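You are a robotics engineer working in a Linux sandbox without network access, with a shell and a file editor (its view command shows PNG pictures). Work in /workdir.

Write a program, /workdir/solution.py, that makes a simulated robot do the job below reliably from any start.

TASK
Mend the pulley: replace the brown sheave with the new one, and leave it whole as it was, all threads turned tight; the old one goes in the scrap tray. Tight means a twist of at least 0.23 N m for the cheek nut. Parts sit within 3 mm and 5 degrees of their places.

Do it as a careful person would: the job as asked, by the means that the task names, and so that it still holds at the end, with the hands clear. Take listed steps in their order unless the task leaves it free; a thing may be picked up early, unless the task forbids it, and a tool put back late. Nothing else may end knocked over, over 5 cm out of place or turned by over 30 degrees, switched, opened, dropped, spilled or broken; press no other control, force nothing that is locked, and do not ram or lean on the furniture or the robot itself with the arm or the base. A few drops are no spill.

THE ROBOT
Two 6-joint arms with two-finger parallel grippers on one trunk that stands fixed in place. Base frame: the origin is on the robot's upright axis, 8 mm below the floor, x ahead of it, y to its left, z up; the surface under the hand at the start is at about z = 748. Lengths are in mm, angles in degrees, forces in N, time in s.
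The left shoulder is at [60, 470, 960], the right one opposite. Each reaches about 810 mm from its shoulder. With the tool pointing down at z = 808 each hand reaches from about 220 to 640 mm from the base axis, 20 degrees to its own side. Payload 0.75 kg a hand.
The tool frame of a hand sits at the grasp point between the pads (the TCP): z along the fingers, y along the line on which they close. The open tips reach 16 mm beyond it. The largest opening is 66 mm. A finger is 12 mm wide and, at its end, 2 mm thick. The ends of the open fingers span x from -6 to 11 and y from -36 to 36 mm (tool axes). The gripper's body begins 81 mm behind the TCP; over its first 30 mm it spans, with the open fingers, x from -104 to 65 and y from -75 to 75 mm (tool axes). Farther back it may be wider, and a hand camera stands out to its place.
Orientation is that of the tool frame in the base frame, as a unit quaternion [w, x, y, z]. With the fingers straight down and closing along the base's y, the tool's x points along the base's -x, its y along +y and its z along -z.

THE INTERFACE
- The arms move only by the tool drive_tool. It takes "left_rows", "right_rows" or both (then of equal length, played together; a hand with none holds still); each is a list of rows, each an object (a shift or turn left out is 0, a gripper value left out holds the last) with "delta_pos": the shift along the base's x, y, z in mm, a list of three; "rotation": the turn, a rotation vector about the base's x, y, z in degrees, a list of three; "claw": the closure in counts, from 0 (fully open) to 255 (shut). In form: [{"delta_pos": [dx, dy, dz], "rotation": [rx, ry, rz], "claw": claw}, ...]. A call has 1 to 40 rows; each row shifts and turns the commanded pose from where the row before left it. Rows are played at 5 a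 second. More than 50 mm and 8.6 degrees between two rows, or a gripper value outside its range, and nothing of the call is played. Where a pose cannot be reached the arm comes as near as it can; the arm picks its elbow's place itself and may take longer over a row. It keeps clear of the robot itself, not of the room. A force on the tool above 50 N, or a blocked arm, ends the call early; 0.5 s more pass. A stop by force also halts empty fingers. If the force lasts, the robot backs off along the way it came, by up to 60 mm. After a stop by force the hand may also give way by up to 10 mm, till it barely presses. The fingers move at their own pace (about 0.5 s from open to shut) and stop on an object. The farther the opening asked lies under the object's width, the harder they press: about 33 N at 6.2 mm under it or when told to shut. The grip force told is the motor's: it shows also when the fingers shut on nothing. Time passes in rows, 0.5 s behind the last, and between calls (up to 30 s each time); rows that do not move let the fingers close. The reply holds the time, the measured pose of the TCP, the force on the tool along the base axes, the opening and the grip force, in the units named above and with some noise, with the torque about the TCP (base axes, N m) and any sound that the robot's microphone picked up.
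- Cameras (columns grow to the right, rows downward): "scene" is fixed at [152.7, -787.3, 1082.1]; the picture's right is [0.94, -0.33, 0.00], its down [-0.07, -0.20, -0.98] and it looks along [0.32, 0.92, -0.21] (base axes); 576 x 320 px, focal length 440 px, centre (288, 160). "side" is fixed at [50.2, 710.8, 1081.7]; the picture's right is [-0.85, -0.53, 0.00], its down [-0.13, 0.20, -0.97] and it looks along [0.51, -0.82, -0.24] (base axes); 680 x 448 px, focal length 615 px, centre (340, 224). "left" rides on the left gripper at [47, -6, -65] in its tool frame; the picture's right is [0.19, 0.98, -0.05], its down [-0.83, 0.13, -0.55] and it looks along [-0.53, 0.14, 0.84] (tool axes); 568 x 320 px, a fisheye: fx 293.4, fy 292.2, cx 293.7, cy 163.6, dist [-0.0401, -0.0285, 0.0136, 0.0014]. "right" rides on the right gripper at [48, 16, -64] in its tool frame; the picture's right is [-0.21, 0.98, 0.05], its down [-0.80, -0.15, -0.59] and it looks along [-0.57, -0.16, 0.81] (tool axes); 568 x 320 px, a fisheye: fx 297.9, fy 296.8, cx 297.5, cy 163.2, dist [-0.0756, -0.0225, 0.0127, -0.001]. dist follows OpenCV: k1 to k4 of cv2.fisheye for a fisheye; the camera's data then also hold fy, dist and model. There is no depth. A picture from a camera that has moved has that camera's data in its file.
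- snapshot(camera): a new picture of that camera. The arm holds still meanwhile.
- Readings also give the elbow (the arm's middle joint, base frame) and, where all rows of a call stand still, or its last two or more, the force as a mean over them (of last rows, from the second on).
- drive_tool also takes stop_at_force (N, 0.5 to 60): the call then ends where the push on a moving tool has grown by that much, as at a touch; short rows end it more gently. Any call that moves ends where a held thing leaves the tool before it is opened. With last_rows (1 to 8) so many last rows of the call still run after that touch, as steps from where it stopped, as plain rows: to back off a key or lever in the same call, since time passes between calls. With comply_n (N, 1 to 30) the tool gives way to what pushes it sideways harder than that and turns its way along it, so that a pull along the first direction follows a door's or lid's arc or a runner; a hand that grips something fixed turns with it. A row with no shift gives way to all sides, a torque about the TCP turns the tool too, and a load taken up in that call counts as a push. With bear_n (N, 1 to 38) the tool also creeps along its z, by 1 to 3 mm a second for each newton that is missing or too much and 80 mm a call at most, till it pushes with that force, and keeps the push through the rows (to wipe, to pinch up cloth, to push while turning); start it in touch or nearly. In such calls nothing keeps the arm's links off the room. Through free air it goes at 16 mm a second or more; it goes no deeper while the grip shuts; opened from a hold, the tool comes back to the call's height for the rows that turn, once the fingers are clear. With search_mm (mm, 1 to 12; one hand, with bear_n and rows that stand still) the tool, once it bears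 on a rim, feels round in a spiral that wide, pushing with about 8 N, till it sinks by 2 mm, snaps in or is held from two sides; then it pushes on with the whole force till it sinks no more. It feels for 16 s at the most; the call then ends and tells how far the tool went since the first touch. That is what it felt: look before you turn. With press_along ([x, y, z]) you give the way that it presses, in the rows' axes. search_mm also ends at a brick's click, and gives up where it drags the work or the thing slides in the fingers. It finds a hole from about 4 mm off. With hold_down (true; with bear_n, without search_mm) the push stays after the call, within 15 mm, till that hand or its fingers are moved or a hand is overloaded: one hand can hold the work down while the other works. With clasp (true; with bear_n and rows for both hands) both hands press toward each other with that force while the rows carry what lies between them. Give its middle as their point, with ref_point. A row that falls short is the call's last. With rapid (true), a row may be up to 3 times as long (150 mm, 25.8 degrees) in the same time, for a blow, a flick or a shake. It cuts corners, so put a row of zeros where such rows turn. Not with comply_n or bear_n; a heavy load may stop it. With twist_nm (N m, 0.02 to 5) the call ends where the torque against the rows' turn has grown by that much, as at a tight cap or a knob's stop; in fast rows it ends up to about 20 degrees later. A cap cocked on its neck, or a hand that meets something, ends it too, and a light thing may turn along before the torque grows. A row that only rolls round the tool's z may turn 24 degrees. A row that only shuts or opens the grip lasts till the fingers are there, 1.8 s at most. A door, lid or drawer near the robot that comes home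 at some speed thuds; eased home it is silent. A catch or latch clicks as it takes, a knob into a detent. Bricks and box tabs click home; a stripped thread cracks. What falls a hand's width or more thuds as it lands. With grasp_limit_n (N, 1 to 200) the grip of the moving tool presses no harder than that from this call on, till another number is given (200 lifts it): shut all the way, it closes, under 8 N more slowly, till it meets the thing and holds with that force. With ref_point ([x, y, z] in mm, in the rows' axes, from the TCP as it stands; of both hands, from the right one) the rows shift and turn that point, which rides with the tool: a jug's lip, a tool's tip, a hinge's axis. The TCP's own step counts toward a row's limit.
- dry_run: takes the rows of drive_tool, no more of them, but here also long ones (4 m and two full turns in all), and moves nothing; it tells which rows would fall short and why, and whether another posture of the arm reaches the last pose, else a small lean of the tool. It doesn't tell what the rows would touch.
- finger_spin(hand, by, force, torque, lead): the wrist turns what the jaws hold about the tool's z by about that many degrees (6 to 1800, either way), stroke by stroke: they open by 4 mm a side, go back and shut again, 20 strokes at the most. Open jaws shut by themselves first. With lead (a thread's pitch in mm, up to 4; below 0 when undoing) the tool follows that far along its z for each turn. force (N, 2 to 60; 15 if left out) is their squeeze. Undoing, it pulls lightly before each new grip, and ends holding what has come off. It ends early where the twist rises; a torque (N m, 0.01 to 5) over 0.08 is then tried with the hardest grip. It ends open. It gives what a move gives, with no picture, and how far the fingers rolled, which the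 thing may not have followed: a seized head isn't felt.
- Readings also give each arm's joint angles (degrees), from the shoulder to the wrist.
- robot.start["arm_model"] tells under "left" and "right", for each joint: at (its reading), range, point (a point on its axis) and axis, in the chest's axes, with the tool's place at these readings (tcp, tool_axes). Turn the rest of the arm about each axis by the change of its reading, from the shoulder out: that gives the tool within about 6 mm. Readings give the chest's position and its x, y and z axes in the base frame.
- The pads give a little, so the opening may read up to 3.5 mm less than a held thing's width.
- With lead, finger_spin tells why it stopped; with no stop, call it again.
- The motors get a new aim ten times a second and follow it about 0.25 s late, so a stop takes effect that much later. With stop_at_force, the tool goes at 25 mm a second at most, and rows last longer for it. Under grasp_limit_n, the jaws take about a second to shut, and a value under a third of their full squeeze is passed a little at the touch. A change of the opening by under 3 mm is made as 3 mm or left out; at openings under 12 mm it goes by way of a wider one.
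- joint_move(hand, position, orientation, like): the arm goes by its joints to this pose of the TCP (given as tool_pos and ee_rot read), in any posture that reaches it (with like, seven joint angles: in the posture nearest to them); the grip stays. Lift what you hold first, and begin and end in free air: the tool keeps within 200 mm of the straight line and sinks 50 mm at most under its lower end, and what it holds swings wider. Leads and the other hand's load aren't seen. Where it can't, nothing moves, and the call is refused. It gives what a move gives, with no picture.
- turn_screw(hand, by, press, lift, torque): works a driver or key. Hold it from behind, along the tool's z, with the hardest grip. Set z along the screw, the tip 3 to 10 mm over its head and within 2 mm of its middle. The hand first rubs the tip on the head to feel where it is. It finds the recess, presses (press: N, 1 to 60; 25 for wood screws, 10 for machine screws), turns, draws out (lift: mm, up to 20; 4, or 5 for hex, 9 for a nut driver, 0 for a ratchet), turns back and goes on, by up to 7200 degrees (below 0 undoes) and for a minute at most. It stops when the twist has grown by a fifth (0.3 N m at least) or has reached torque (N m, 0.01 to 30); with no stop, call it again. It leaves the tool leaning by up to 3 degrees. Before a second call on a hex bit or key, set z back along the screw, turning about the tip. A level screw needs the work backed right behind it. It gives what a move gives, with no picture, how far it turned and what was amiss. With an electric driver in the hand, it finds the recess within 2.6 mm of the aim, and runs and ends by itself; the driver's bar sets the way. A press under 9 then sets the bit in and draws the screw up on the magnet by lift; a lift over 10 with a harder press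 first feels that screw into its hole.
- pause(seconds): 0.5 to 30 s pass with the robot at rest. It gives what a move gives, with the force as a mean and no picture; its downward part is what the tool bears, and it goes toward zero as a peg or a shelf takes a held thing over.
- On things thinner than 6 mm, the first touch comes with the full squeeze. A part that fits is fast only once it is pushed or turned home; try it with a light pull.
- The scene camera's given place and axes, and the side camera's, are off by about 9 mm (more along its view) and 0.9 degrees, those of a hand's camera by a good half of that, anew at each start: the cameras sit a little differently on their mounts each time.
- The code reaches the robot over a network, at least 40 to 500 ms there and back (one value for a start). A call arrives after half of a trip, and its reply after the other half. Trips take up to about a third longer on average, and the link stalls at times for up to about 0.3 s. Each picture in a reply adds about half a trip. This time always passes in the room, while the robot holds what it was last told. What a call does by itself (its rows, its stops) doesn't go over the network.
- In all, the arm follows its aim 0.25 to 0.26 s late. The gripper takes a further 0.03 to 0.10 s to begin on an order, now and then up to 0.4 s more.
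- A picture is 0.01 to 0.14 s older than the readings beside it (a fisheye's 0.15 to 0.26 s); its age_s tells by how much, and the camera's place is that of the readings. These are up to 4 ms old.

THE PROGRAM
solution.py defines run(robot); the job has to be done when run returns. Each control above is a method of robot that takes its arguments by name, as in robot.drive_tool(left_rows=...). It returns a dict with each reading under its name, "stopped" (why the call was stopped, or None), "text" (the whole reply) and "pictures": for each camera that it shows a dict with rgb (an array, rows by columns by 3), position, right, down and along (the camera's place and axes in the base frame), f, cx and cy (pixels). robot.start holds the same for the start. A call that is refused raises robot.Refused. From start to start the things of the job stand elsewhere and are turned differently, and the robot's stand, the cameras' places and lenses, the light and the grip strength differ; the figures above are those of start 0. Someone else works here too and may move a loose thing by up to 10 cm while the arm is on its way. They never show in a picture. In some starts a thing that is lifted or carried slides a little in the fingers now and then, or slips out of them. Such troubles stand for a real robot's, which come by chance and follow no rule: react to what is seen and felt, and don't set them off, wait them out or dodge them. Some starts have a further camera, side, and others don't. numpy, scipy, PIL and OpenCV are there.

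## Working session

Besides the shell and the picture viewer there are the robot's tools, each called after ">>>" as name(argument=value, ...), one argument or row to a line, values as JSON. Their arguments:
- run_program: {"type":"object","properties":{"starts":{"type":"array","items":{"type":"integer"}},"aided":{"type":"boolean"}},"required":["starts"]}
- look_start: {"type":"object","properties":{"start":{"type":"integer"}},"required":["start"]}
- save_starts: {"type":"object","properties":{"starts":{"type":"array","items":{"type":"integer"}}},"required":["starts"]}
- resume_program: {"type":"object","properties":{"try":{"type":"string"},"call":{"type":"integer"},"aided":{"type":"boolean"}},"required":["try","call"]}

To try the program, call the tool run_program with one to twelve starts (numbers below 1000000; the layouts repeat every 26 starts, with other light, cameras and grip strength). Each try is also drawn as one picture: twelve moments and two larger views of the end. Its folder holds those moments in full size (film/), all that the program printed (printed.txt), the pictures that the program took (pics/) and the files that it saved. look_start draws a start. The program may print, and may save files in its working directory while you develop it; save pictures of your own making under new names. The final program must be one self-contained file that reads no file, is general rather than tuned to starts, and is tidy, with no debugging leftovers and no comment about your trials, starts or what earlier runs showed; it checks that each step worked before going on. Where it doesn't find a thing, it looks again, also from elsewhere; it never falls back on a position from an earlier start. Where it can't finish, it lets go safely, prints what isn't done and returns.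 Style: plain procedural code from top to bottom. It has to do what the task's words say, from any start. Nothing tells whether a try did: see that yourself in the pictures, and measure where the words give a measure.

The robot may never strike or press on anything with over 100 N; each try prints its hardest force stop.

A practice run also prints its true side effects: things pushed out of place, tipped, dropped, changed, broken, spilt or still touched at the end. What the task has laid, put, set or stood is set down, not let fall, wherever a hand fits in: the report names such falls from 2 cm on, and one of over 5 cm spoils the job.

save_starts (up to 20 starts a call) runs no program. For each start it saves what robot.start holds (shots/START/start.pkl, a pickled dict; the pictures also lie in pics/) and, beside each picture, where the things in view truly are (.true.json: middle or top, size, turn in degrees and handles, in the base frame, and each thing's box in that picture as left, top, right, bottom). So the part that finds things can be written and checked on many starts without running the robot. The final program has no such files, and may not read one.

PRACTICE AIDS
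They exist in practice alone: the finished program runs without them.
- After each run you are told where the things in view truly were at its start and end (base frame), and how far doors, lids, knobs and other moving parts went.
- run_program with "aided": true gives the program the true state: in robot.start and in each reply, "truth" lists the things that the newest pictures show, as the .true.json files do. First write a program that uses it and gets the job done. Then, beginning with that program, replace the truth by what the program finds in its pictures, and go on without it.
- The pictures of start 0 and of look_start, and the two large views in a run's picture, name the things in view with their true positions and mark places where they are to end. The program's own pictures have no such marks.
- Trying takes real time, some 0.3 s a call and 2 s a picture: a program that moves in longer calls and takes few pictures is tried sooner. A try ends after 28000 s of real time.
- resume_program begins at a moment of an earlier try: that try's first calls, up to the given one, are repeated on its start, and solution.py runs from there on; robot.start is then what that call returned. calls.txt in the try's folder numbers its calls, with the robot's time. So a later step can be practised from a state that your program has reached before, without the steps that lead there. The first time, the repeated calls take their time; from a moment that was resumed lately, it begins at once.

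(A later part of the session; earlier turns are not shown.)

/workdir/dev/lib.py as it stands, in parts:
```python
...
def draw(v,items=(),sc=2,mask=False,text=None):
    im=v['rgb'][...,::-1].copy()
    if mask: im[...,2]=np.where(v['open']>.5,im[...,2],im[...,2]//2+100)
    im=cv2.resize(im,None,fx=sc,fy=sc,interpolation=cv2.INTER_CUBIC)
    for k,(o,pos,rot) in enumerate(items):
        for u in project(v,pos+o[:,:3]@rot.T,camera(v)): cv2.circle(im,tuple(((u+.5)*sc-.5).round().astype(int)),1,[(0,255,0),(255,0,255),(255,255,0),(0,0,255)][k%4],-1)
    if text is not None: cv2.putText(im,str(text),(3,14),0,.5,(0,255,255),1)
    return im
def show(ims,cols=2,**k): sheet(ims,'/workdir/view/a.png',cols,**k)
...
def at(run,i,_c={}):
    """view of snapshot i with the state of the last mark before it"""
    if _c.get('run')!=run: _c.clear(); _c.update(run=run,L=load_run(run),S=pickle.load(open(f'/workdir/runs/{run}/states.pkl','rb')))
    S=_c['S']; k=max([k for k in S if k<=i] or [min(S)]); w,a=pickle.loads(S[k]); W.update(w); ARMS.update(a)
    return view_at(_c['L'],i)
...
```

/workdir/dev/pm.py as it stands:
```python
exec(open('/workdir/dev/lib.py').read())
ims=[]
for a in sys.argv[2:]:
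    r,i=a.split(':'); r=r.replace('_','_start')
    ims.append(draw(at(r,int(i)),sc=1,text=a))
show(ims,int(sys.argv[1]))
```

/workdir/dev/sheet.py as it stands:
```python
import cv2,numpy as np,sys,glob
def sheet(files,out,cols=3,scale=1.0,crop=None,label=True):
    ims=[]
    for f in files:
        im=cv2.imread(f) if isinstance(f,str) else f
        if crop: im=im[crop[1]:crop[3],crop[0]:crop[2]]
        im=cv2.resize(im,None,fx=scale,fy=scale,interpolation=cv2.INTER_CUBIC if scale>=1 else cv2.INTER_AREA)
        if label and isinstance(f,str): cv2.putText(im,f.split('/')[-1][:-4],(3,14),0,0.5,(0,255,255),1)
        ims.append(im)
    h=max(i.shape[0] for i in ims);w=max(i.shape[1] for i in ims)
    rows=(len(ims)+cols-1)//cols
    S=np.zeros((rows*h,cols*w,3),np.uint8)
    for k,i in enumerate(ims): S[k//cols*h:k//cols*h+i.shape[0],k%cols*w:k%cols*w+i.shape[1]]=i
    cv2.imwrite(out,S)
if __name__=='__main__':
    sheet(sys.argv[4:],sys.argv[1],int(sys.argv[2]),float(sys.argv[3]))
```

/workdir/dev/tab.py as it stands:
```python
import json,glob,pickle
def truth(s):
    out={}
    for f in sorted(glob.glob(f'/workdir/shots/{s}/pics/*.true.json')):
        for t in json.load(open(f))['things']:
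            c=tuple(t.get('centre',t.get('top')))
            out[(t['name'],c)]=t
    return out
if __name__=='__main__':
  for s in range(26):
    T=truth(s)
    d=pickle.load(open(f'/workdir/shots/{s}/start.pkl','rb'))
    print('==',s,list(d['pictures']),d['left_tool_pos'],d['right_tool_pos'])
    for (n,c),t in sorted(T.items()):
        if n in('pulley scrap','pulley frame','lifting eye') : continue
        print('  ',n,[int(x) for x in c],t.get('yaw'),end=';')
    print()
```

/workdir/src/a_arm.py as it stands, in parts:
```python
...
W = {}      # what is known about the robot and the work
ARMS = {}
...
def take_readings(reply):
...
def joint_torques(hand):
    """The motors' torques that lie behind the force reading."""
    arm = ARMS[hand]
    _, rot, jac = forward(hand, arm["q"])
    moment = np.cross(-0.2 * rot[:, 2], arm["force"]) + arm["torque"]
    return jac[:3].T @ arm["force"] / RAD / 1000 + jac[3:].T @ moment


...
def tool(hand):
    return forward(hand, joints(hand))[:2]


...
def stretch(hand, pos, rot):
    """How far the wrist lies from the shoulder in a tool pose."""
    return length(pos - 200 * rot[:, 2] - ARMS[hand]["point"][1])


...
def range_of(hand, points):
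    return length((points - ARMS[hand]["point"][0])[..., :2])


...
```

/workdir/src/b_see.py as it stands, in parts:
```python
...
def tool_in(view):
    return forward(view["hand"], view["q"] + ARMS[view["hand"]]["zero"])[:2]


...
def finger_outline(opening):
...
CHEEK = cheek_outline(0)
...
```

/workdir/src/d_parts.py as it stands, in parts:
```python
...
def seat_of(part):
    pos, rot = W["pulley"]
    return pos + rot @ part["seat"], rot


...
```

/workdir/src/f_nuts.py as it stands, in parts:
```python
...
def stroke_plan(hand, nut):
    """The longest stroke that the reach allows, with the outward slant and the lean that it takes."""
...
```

```bash
cd /workdir && cat > /tmp/v1.py <<'EOF'
exec(open('/workdir/dev/lib.py').read())
ims=[]
for i in (64,66,120,237,250):
    v=at('030_start1015',i)
    p,r=tool_in(v)
    ims.append(draw(v,[(CHEEK,*W['pulley']),(finger_outline(v['opening']),p,r)],sc=1.5,text=i))
v=at('030_start1015',34); p,r=tool_in(v); ims.append(draw(v,[(CHEEK,*W['pulley']),(finger_outline(v['opening']),p,r)],sc=1.5,text=v['hand']))
show(ims,2)
EOF
python3 /tmp/v1.py
```

```text
(no output)
```

View /workdir/view/a.png

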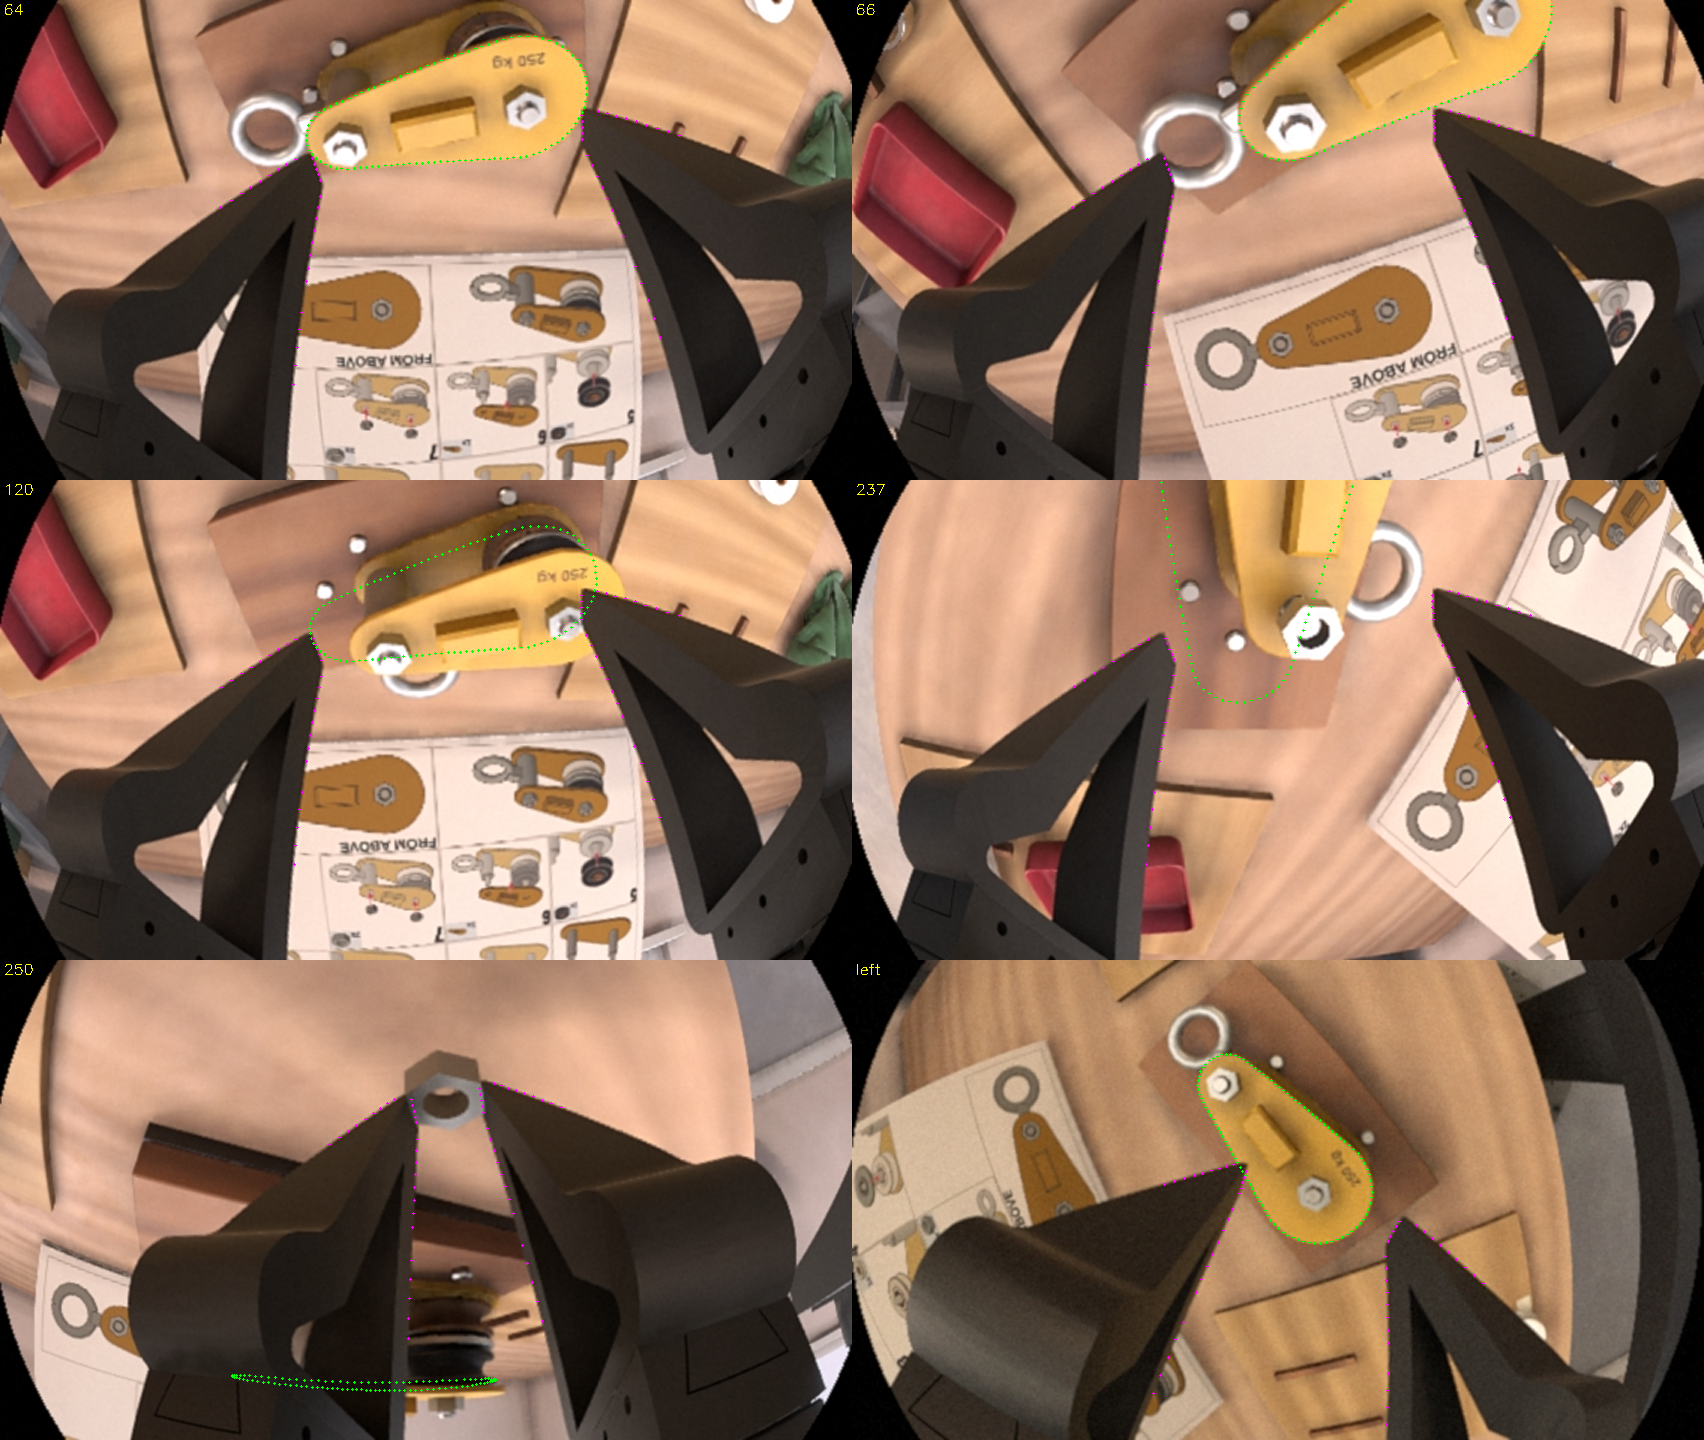

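```bash
cd /workdir && cat > /tmp/j1.py <<'EOF'
exec(open('/workdir/dev/lib.py').read())
v=at('030_start1015',66)
L=pickle.load(open('/workdir/runs/030_start1015/log.pkl','rb'))
nut=W['parts'][0]
print(stroke_plan('right',nut), range_of('right',seat_of(nut)[0]), ARMS['right']['range'].T)
for i in list(range(63,80))+[118,119,121,130,131,132,133,134]:
    n,kw,r=L[i]
    if n=='snapshot': continue
    take_readings(r)
    print(i,np.array(r['right_joint angles']),joint_torques('right').round(2),round(stretch('right',*tool('right'))),round(r['clock'],1))
print(L[72][2]['text'][:900])
print(np.array(L[72][2]['left_tool_pos']),L[72][2]['left_elbow'],L[72][2]['right_elbow'])
EOF
python3 /tmp/j1.py | cut -c1-220 | head -60
```

```text
(120, np.float64(4.0), np.float64(10.703018722933857)) 598.7790080779745 [[-175. -104.    2. -175. -105. -175.]
 [ 175.   70.  178.  175.  126.  175.]]
63 [51.8 42.9  0.  51.1 -0.8 77.6 29.5] [-0.05 -2.53  1.71 -0.07 -0.33 -0.07] 570 166.2
65 [47.  45.2  0.  54.3 -0.5 72.1 47.7] [ 0.25 -1.9  -1.69 -0.09  0.36 -0.05] 564 168.3
67 [ 44.1  46.6   0.   55.3   6.5  66.8 -39.5] [-0.01 -2.09 -0.13 -0.13 -0.33 -0.02] 562 172.5
68 [ 44.2  47.4   0.   55.3   6.5  66.2 -39.5] [-0.57 -2.36 -1.34  0.08  0.37  0.02] 562 173.7
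69 [ 44.3  48.1   0.   56.2   6.5  64.4 -39.5] [-0.06 -1.8  -1.57  0.02  0.36 -0.01] 560 175.2
70 [ 44.3  48.1   0.   56.6   6.5  64.  -39.8] [ 0.13  2.89 -1.36  0.02  0.1  -0.03] 559 176.3
71 [ 42.9  52.    0.   49.1  10.6  72.3 -68.8] [ 0.21 -3.05  1.68  0.3  -0.35  0.13] 573 178.7
72 [ 50.4  51.4   0.   49.9 -10.7  71.3  63.5] [ 1.42 -3.17  1.32  0.13 -0.34 -0.04] 572 181.6
73 [ 42.3  51.7   0.   49.4   9.8  71.9 -68.8] [-1.13 -2.47  1.66 -0.17 -0.29 -0.04] 573 184.4
74 [ 50.3  51.4   0.   50.  -10.6  71.5  63.7] [ 2.24 -1.5   2.33  0.23 -0.34 -0.09] 572 187.2
75 [ 42.2  51.4   0.   49.6  10.2  71.6 -69.2] [-0.28 -2.33  1.64 -0.15 -0.31 -0.  ] 572 189.9
76 [ 49.9  51.6   0.   49.2 -11.2  72.2  63.7] [ 1.65 -2.85  1.66  0.19 -0.37 -0.02] 573 192.6
77 [ 42.3  52.1   0.   48.8  10.1  71.9 -68.9] [ 0.47 -0.81  2.07 -0.13 -0.43 -0.01] 574 195.3
78 [ 49.7  51.4   0.   49.4 -11.1  71.9  63.5] [ 1.34 -3.33  1.25  0.14 -0.37 -0.09] 573 198.0
79 [ 42.3  52.2   0.   48.6  10.3  72.1 -69. ] [ 0.67 -1.17  1.49 -0.09 -0.39  0.03] 574 200.6
118 [ 42.8  52.1   0.   48.2  10.3  73.7 -68.8] [ 0.2  -2.23  1.72  0.08 -0.35  0.  ] 575 307.3
119 [51.7 40.6  0.  57.  -0.8 72.6 29.6] [ 0.03  3.96 -0.46  0.06 -0.06  0.  ] 558 311.4
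121 [47.7 46.1  0.  53.2 -0.7 68.3 48.1] [ 0.47 -1.92  2.03 -0.09 -0.03 -0.07] 566 313.2
130 [48.7 50.6  0.  49.8 -6.  66.2 21.1] [-0.21 -2.85  1.55  0.15 -0.34  0.06] 572 326.2
131 [48.7 51.   0.  51.1 -5.8 64.3 21.3] [ 0.02 -2.43 -0.81 -0.08  0.34 -0.01] 570 327.7
132 [ 44.8  51.8   0.   49.6   7.2  65.6 -36.9] [ 0.06 -2.92  1.42  0.24 -0.43  0.09] 572 331.0
133 [49.3 52.1  0.  49.2 -8.1 66.1 32.3] [ 0.32 -2.84  1.54  0.11 -0.33  0.01] 573 332.9
134 [ 44.9  51.9   0.   49.5   6.8  65.7 -36.6] [ 0.25 -3.17  1.33  0.13 -0.34  0.06] 572 334.7
clock: 181.6
left_tool_pos: [331.9, 327.2, 1009.3]
left_ee_rot: [0.01, 0.229, 0.973, 0.004]
left_wrist_force: [-0.8, -0.4, -10.0]
left_torque: [-0.05, -0.3, -0.04]
left_opening: 66.1
left_grasp_force: 0.1
left_joint angles: [28.2, -9.5, 0.0, 110.4, -0.7, 78.2, 1.8]
left_elbow: [68.0, 466.0, 1266.0]
right_tool_pos: [464.1, -35.9, 846.7]
right_ee_rot: [0.11, 0.089, 0.99, 0.005]
right_wrist_force: [-21.4, -22.3, 0.6]
right_torque: [0.34, -0.07, 0.12]
right_opening: 24.1
right_grasp_force: 0.4
right_joint angles: [50.4, 51.4, 0.0, 49.9, -10.7, 71.3, 63.5]
right_elbow: [233.0, -261.1, 1101.0]
right joints allow a turn about the tool's z of: [110.0, -240.0]
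chest position: [-0.2, -0.0, 959.9]
chest axes: [[1.0, 0.0, 0.0001], [0.0, 1.0, 0.0], [-0.0001, 0.0, 1.0]]
[ 331.9  327.2 1009.3] [68.0, 466.0, 1266.0] [233.0, -261.1, 1101.0]
```

```bash
cd /workdir
cat > /tmp/s2.py <<'EOF'
import glob,re,numpy as np
rows=[]
for f in sorted(glob.glob('runs/02[237]_*/out.txt')+glob.glob('runs/030_*/out.txt')):
    bad=[]
    for l in open(f):
        m=re.match(r'\[(\d+)\] stroke ([-\d.]+) ([\d.]+) \[(.*?)\] \[(.*?)\]',l)
        if m:
            a=np.array(m.group(4).split(),float);b=np.array(m.group(5).split(),float);o=float(m.group(3));h=float(m.group(2))
            e=max(np.hypot(*a[:2]),np.hypot(*b[:2]))
            if '1015' not in f: rows.append((o,e,h,a[2],b[2]))
            if o<15.7 or e>3.3: bad.append(f"{m.group(1)}:h{h:.1f},o{o},e{e:.1f}")
    if bad: print(f[5:-8],len(bad),' '.join(bad[:5]))
R=np.array(rows);print(len(R));print(np.percentile(R[:,0],[0,.1,1,5,50,99,100]));print(np.percentile(R[:,1],[50,90,99,99.9,100]))
low=R[R[:,2]<2.5];print(np.percentile(low[:,3:],[1,10,50,90,99],axis=0).T)
EOF
python3 /tmp/s2.py | cut -c1-170 | head -40
```

```text
022_start129 2 629:h1.9,o16.6,e3.4 744:h8.2,o16.6,e3.5
022_start130 1 123:h5.8,o16.6,e3.5
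023_start130 1 152:h8.6,o16.6,e3.3
023_start153 1 295:h4.8,o16.5,e3.6
023_start210 1 152:h11.9,o16.5,e3.7
023_start217 5 734:h2.7,o16.6,e3.3 736:h2.2,o16.6,e3.3 740:h1.2,o16.6,e3.3 742:h0.7,o16.6,e4.1 744:h0.2,o18.7,e3.4
023_start221 5 608:h5.2,o18.0,e3.7 610:h4.7,o18.5,e4.9 612:h4.2,o18.5,e5.2 614:h3.7,o18.2,e4.8 616:h3.2,o18.0,e3.7
023_start225 1 136:h2.4,o16.4,e4.2
027_start304 3 683:h3.8,o16.5,e3.5 687:h2.8,o16.5,e4.2 693:h1.3,o16.5,e3.6
027_start305 1 77:h0.8,o16.3,e4.6
030_start1015 32 73:h0.6,o14.3,e9.5 75:h1.1,o14.7,e8.7 77:h1.6,o12.9,e7.6 79:h2.1,o12.9,e7.2 81:h2.6,o15.0,e8.9
030_start412 3 78:h1.0,o14.1,e7.5 80:h1.5,o14.1,e3.4 82:h2.0,o14.1,e2.3
030_start420 2 91:h9.1,o16.8,e3.4 93:h10.1,o16.8,e3.6
030_start423 3 198:h10.0,o16.5,e3.4 200:h10.5,o18.9,e6.4 204:h11.5,o18.9,e6.4
2736
[14.1   15.717 16.4   16.5   16.6   17.93  18.9  ]
[1.17046999 2.22036033 3.30316479 5.55339414 7.49666593]
[[-2.8   -1.5   -0.2    0.7    2.085]
 [-2.695 -1.6   -0.3    0.6    1.685]]
```

```bash
cd /workdir && for s in 1016 401 409 424 407 412 405 410; do echo == $s; n=$(grep -n DROP runs/030_start$s/out.txt | tail -1 | cut -d: -f1); tail -n +$n runs/030_start$s/out.txt | grep -vE 'pulley (left|right)|seated|truth' | cut -c1-125 | head -9; done
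```

```text
== 1016
[689] DROP divider bench 1 6
[700] hunt divider 0.66 [ 368.91 -129.33 762. ]
[702] part divider right 12 0.6 1.0 [ 0.9 1. -1.3] [-0.3 0.08] 0.6 0.0 14.61
[704] part divider right 12 0.52 1.0 [-0.4 0.2 -1.5] [-0.44 -0.02] 0.52 0.0 14.37
[708] hunt divider 0.45 [ 442.21 -172.53 784.52]
[710] part divider right 12 0.35 0.65 [-5. 9. -0.9] [0.02 0.01] 0.35 0.0 37.46
[712] part divider right 12 0.4 0.57 [3.5 2.3 4.4] [0.07 0.01] 0.4 0.0 42.78
[725] hunt divider 0.47 [ 459.85 -198.57 800.27]
[728] part divider right 12 0.4 0.88 [ 2. 0.2 -2.9] [ 0.27 -0.16] 0.4 0.0 51.28
== 401
[776] DROP divider pulley 2 3
[787] hunt divider 0.54 [314.12 126.63 781.45]
[789] part divider left 12 0.62 1.0 [-2.9 -3.4 -0.8] [ 0.21 -0.05] 0.62 0.0 30.4
[791] part divider left 6 0.32 1.0 [-3. -1.9 2.7] [0.16 0.04] 0.32 0.0 33.15
[793] part divider left 6 0.35 1.0 [-3.5 3.3 7.3] [ 0.36 -0.17] 0.35 0.0 37.7
[797] hunt divider 0.59 [316.53 128.34 786.3 ]
[799] part divider left 12 0.58 1.0 [-4.4 -3.7 -2.3] [ 0.18 -0.05] 0.58 0.0 33.82
[801] part divider left 12 0.47 1.0 [ 2.8 -3.7 6.8] [-0.11 0.24] 0.47 0.0 42.92
[807] hunt divider 0.62 [299.82 96.43 788.17]
== 409
[523] DROP divider bench 3 4
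[524] !! drive_tool {'heard': 'thud'}
[545] hunt divider 0.44 [ 437.02 -213.42 799.25]
[548] part divider right 12 0.42 0.95 [-1.2 -2.4 -2.4] [-0.11 -0.28] 0.42 0.0 51.49
[550] part divider right 12 0.32 0.88 [10.1 8.3 0. ] [0.06 0.04] 0.32 0.0 53.92
[554] hunt divider 0.64 [281.51 -84.53 753.71]
[556] part divider right 12 0.86 0.26 [-3.2 9.6 -8.4] [-0. 0.] 0.77 -7.14 -0.1
[558] part divider right 12 0.85 0.23 [-3. 10.1 -8.4] [-0. 0.] 0.86 -6.1 -0.02
[558] hunt divider 0.64 [ 284.3 -115.65 801.14]
== 424
[292] DROP divider bench 6 9
[293] !! drive_tool {'heard': 'thud'}
[303] hunt divider 0.69 [437.37 227.21 801.71]
[305] part divider left 12 0.31 1.0 [-2.6 -3.3 1.3] [ 0.05 -0.01] 0.31 0.0 55.76
[307] part divider left 12 0.29 1.0 [ 1.3 -0.1 1.3] [-0.07 -0.28] 0.29 0.0 55.71
[307] hunt divider 0.66 [429.35 246.51 816.44]
[309] part divider left 12 0.35 1.0 [ 1.4 0.1 -2.4] [0.21 0.02] 0.35 0.0 66.78
[311] part divider left 12 0.21 1.0 [2.1 2.7 2.7] [-0.03 0.01] 0.21 0.0 71.92
[313] hunt divider 0.91 [406.97 354.36 777.2 ]
== 407
[471] DROP divider pulley 3 4
[482] hunt divider 0.71 [417.94 -54.38 788.91]
[484] part divider right 12 0.78 1.0 [-1. -0.5 0.7] [-0.05 -0.45] 0.78 0.0 39.33
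[486] part divider right 6 0.77 0.84 [ 1.4 1.9 -2.4] [ 0.18 -0.41] 0.77 0.0 36.96
[490] part divider right 25 0.81 0.8 [-0.7 -2.3 0.6] [-0.08 -0.46] 0.81 0.0 37.6
[493] part divider right 10 0.82 0.34 [-0.2 0.7 1. ] [-0.05 -0.47] 0.82 0.0 38.64
[497] part divider right 25 0.83 0.82 [-0.5 -0.3 0.4] [-0.08 -0.48] 0.83 0.0 37.96
[500] part divider right 10 0.86 0.35 [0.5 1.1 0.4] [-0. -0.46] 0.86 0.0 38.32
[504] part divider right 25 0.83 0.81 [0.1 0.3 0.5] [-0.06 -0.47] 0.83 0.0 38.5
== 412
[748] DROP divider bench 2 11
[759] hunt divider 0.86 [527.84 254.8 753.66]
[761] part divider left 12 0.83 1.0 [-0.5 0.5 0.8] [-0. -0.] 0.84 1.9 -0.17
[763] part divider left 6 0.87 1.0 [0.2 0.7 0. ] [-0. -0.] 0.88 1.27 -0.13
[767] part divider left 25 0.81 1.0 [ 0.1 -0.6 -0. ] [-0. -0.] 0.83 1.57 -0.17
[770] part divider left 10 0.78 1.0 [ 0.4 0.1 -0.2] [-0. 0.] 0.88 0.49 -0.4
[778] take divider left [ 3. -1.3 6.9] 65.9 lean 6.0 roll -6.6
[783] part divider left 25 0.84 1.0 [-0.2 -1.8 0.2] [-0. -0.] 0.84 1.7 -0.19
[787] part divider left 10 0.82 1.0 [ 0.3 -0. -0.1] [-0. 0.] 0.9 0.57 -0.32
== 405
[899] DROP upper cheek pulley 2 4
[900] !! drive_tool {'heard': 'thud'}
[910] hunt upper cheek 0.48 [419.65 -62.43 828.68]
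[913] part upper cheek right 12 0.5 0.72 [4.1 2.7 1.1] [0.14 0.07] 0.5 0.0 87.34
[915] part upper cheek right 12 0.45 0.72 [-4.6 -9.5 7.7] [0.11 0.02] 0.45 0.0 93.92
[918] hunt upper cheek 0.48 [463.03 34.51 747.76]
[920] part upper cheek left 12 0.9 0.27 [-8.3 14.5 15.8] [-0. 0.05] 0.9 0.0 21.09
[922] part upper cheek left 12 0.69 0.45 [-10.1 11.9 10.6] [0.06 0.06] 0.69 0.0 15.84
[922] hunt upper cheek 0.47 [450.65 169.98 822.09]
== 410
[1193] DROP upper cheek bench 0 4
[1204] hunt upper cheek 0.74 [ 493.92 -130.25 762.47]
[1206] part upper cheek right 12 0.88 0.66 [-0.9 1.2 0.8] [0.12 0.06] 0.88 0.0 21.87
[1208] part upper cheek right 6 0.9 0.7 [-0.7 -1.3 2.8] [ 0.14 -0. ] 0.9 0.0 24.63
[1214] part upper cheek right 25 0.88 0.42 [ 1.9 0.7 -6.1] [0.09 0.05] 0.88 0.0 18.56
[1216] part upper cheek right 25 0.95 0.35 [ 0.4 0.7 -3.9] [0.12 0.07] 0.95 0.0 20.77
[1218] part upper cheek right 25 0.94 0.49 [ 2.9 -0.8 -10.5] [0.07 0.02] 0.94 0.0 14.16
[1226] hunt upper cheek 0.49 [ 490.79 -129.35 780.9 ]
[1228] part upper cheek right 12 0.84 0.35 [-0.1 5.4 -2.6] [ 0.21 -0.05] 0.84 0.0 36.83
```

```bash
cd /workdir && python3 dev/pm.py 3 030_1016:702 030_1016:704 030_401:787 030_409:534 030_424:315 030_407:493 030_412:770 030_410:1206 030_410:1214 2>&1 | head; echo; grep -vE 'pulley (left|right)|seated' runs/030_start412/out.txt | cut -c1-140 | sed -n '/===== undo/,+14p' | head -16; echo; tail -n 60 runs/030_start412/out.txt | grep take | cut -c1-120 | head -5; echo; sed -n '/^\[313\]/,+5p' runs/030_start424/out.txt | cut -c1-120; echo; tail -n 14 runs/030_start405/out.txt | cut -c1-130
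```

```text
[63] ===== undo 193.7
[63] truth pulley frame (((516.0 153.0 801.0) -84.0 0))
[63] truth lifting eye (((524.0 76.0 795.0) -84.0 0))
[67] nut nut by the eye -50 (0.82 0.39 6.35)
[69] nut nut by the eye 50 (0.92 0.01 6.32)
[69] truth cheek nut (((512.0 185.0 828.0) -84.0 0) ((521.0 105.0 828.0) -84.0 0))
[73] broke -0.11 16.3 120
[75] stroke 0.51 18.5 [-1.5 1. -0.6] [-0.9 -0.4 -0.7]
[76] !! drive_tool {'stopped': 'stopped in row 9 (left hand): the arm was blocked (hand on something outside); the commanded pose is now the
[78] stroke 1.01 14.1 [-5.4 5.2 0.7] [ 1.9 -2.3 10.2]
[80] stroke 1.51 14.1 [ 2.8 -1.8 9.2] [ 3. -1.6 6.7]
[82] stroke 2.01 14.1 [ 1.9 -1.2 7.3] [2.2 0.6 5.5]
[84] stroke 2.51 16.3 [ 1.1 -0.1 3.7] [ 0.8 -2.1 3.8]
[86] stroke 3.01 16.3 [1.3 0.5 3.5] [ 0.1 -1.9 3.5]
[88] stroke 3.51 16.6 [ 0.9 -0.7 1.9] [ 0.6 -1.9 1.7]
[148] ===== undo 434.3

[778] take divider left [ 3. -1.3 6.9] 65.9 lean 6.0 roll -6.6
[796] take divider left [ 3.1 -0.8 6.8] 65.9 lean 6.0 roll -3.1
[820] take divider left [ 2.9 -0.7 7. ] 65.9 lean 6.0 roll -2.9
[839] take divider left [ 2.8 -1.1 7.3] 65.9 lean 6.0 roll -2.0
[857] take divider left [ 3.7 -0.7 6.9] 65.9 lean 6.0 roll 0.9

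[313] hunt divider 0.91 [406.97 354.36 777.2 ]
[315] part divider left 12 0.84 1.0 [ 1.2 0.3 -1.2] [-0. -0.] 0.86 -0.21 28.72
[317] part divider left 12 0.84 1.0 [ 1.5 0.3 -1.2] [0. 0.] 0.84 1.59 28.73
[321] hunt divider 0.76 [405.85 354.17 777.34]
[323] part divider left 12 0.86 1.0 [ 2.8 0.2 -1.4] [-0. -0.] 0.87 -0.28 28.69
[325] part divider left 12 0.84 1.0 [ 2.6 0.7 -1.4] [0. 0.] 0.82 1.0 28.7

[1086] part upper cheek left 10 0.63 0.81 [0.4 0.2 0.1] [-0. 0.] 0.7 -0.09 11.29
[1091] take upper cheek left [-0. -0.4 0.3] 0.0 lean 18.0 roll 42.8
[1094] pulley left 0.8 0.56 [-0.26 -0.04 0.01] 0.22
[1096] part upper cheek left 25 0.73 0.98 [ -9.2 -10.3 -0.1] [-0. 0.] 0.74 -1.32 11.21
[1099] part upper cheek left 10 0.64 0.82 [ 0.2 -0.1 0.2] [-0. 0.] 0.67 -0.15 11.37
[1104] take upper cheek left [ 0.4 0. -0.2] 0.0 lean 18.0 roll 44.0
[1107] pulley left 0.84 0.53 [-0.33 0.23 -0.07] 0.27
[1109] part upper cheek left 25 0.76 1.0 [-0.8 1.5 -0.1] [-0. 0.] 0.76 -0.73 11.27
[1112] part upper cheek left 10 0.63 0.81 [ 0.5 -0.4 0.1] [-0. 0.] 0.69 -0.26 11.36
[1118] take upper cheek left [ 0. -0.8 0.2] 0.0 lean 18.0 roll 43.8
[1122] ===== over 1979.3
[1122] truth pulley frame (((449.0 17.0 796.0) -94.0 0))
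[1122] truth lifting eye (((444.0 -59.0 790.0) -94.0 1))
[1122] real time 2166.17
```

View /workdir/view/a.png

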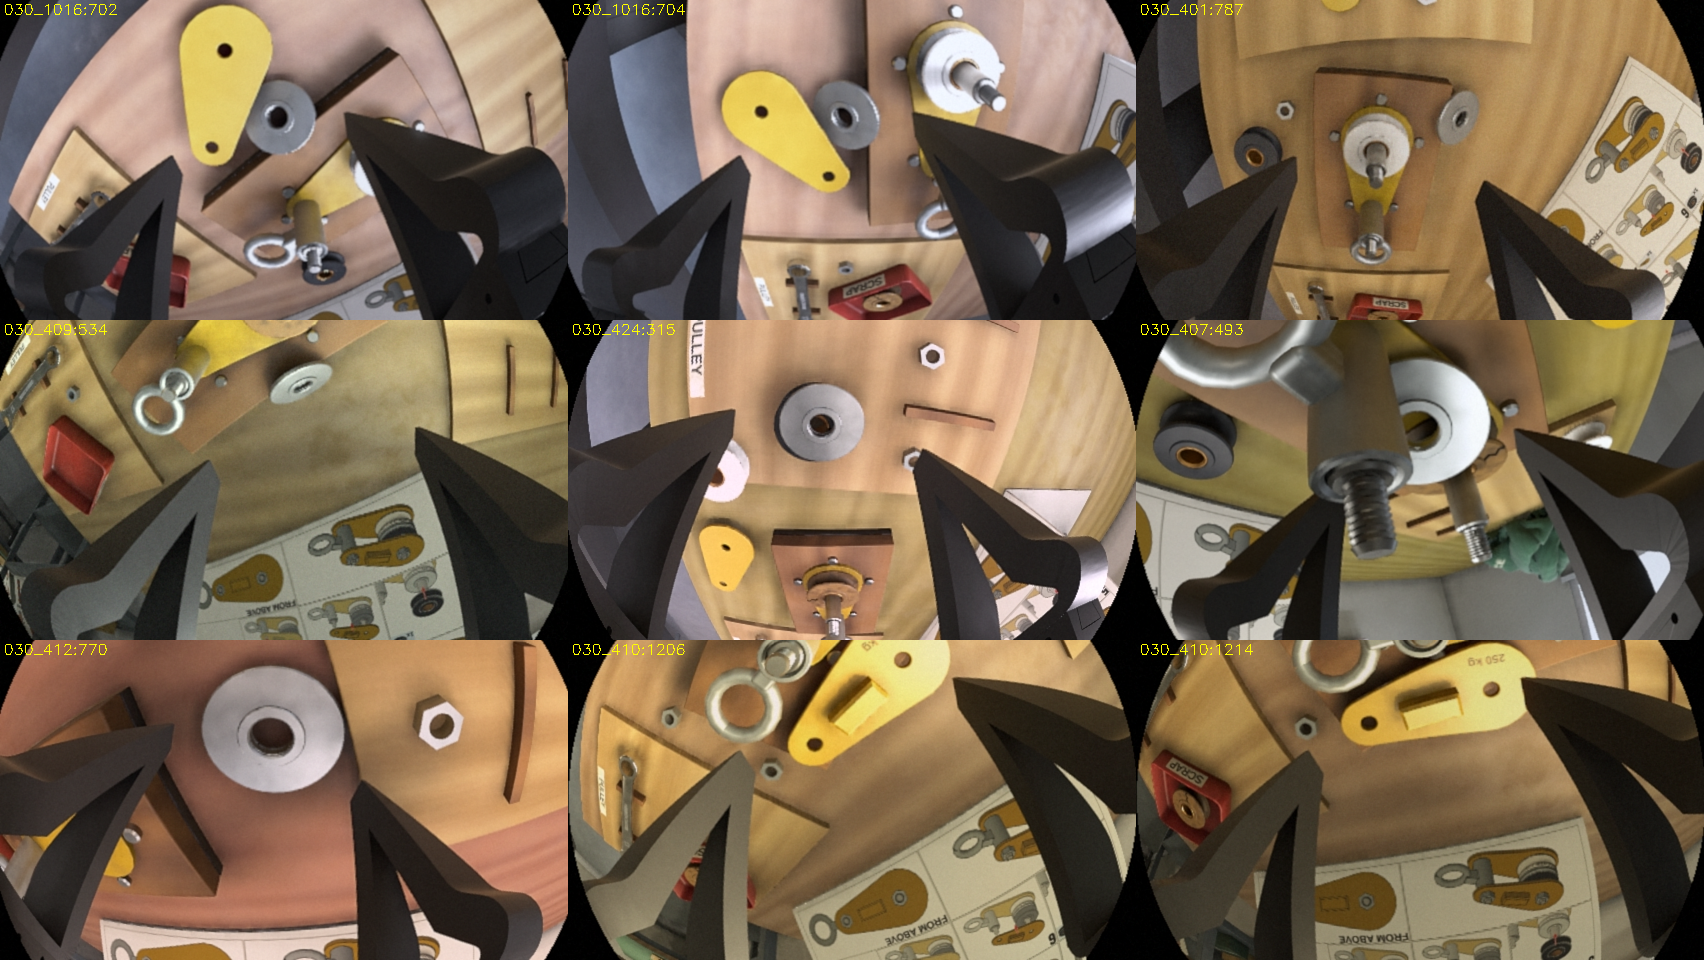

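```bash
cd /workdir && wc -l src/*.py
```

```text
  291 src/a_arm.py
  289 src/b_see.py
  138 src/c_cal.py
  298 src/d_parts.py
  252 src/e_hands.py
  209 src/f_nuts.py
   64 src/g_main.py
 1541 total
```

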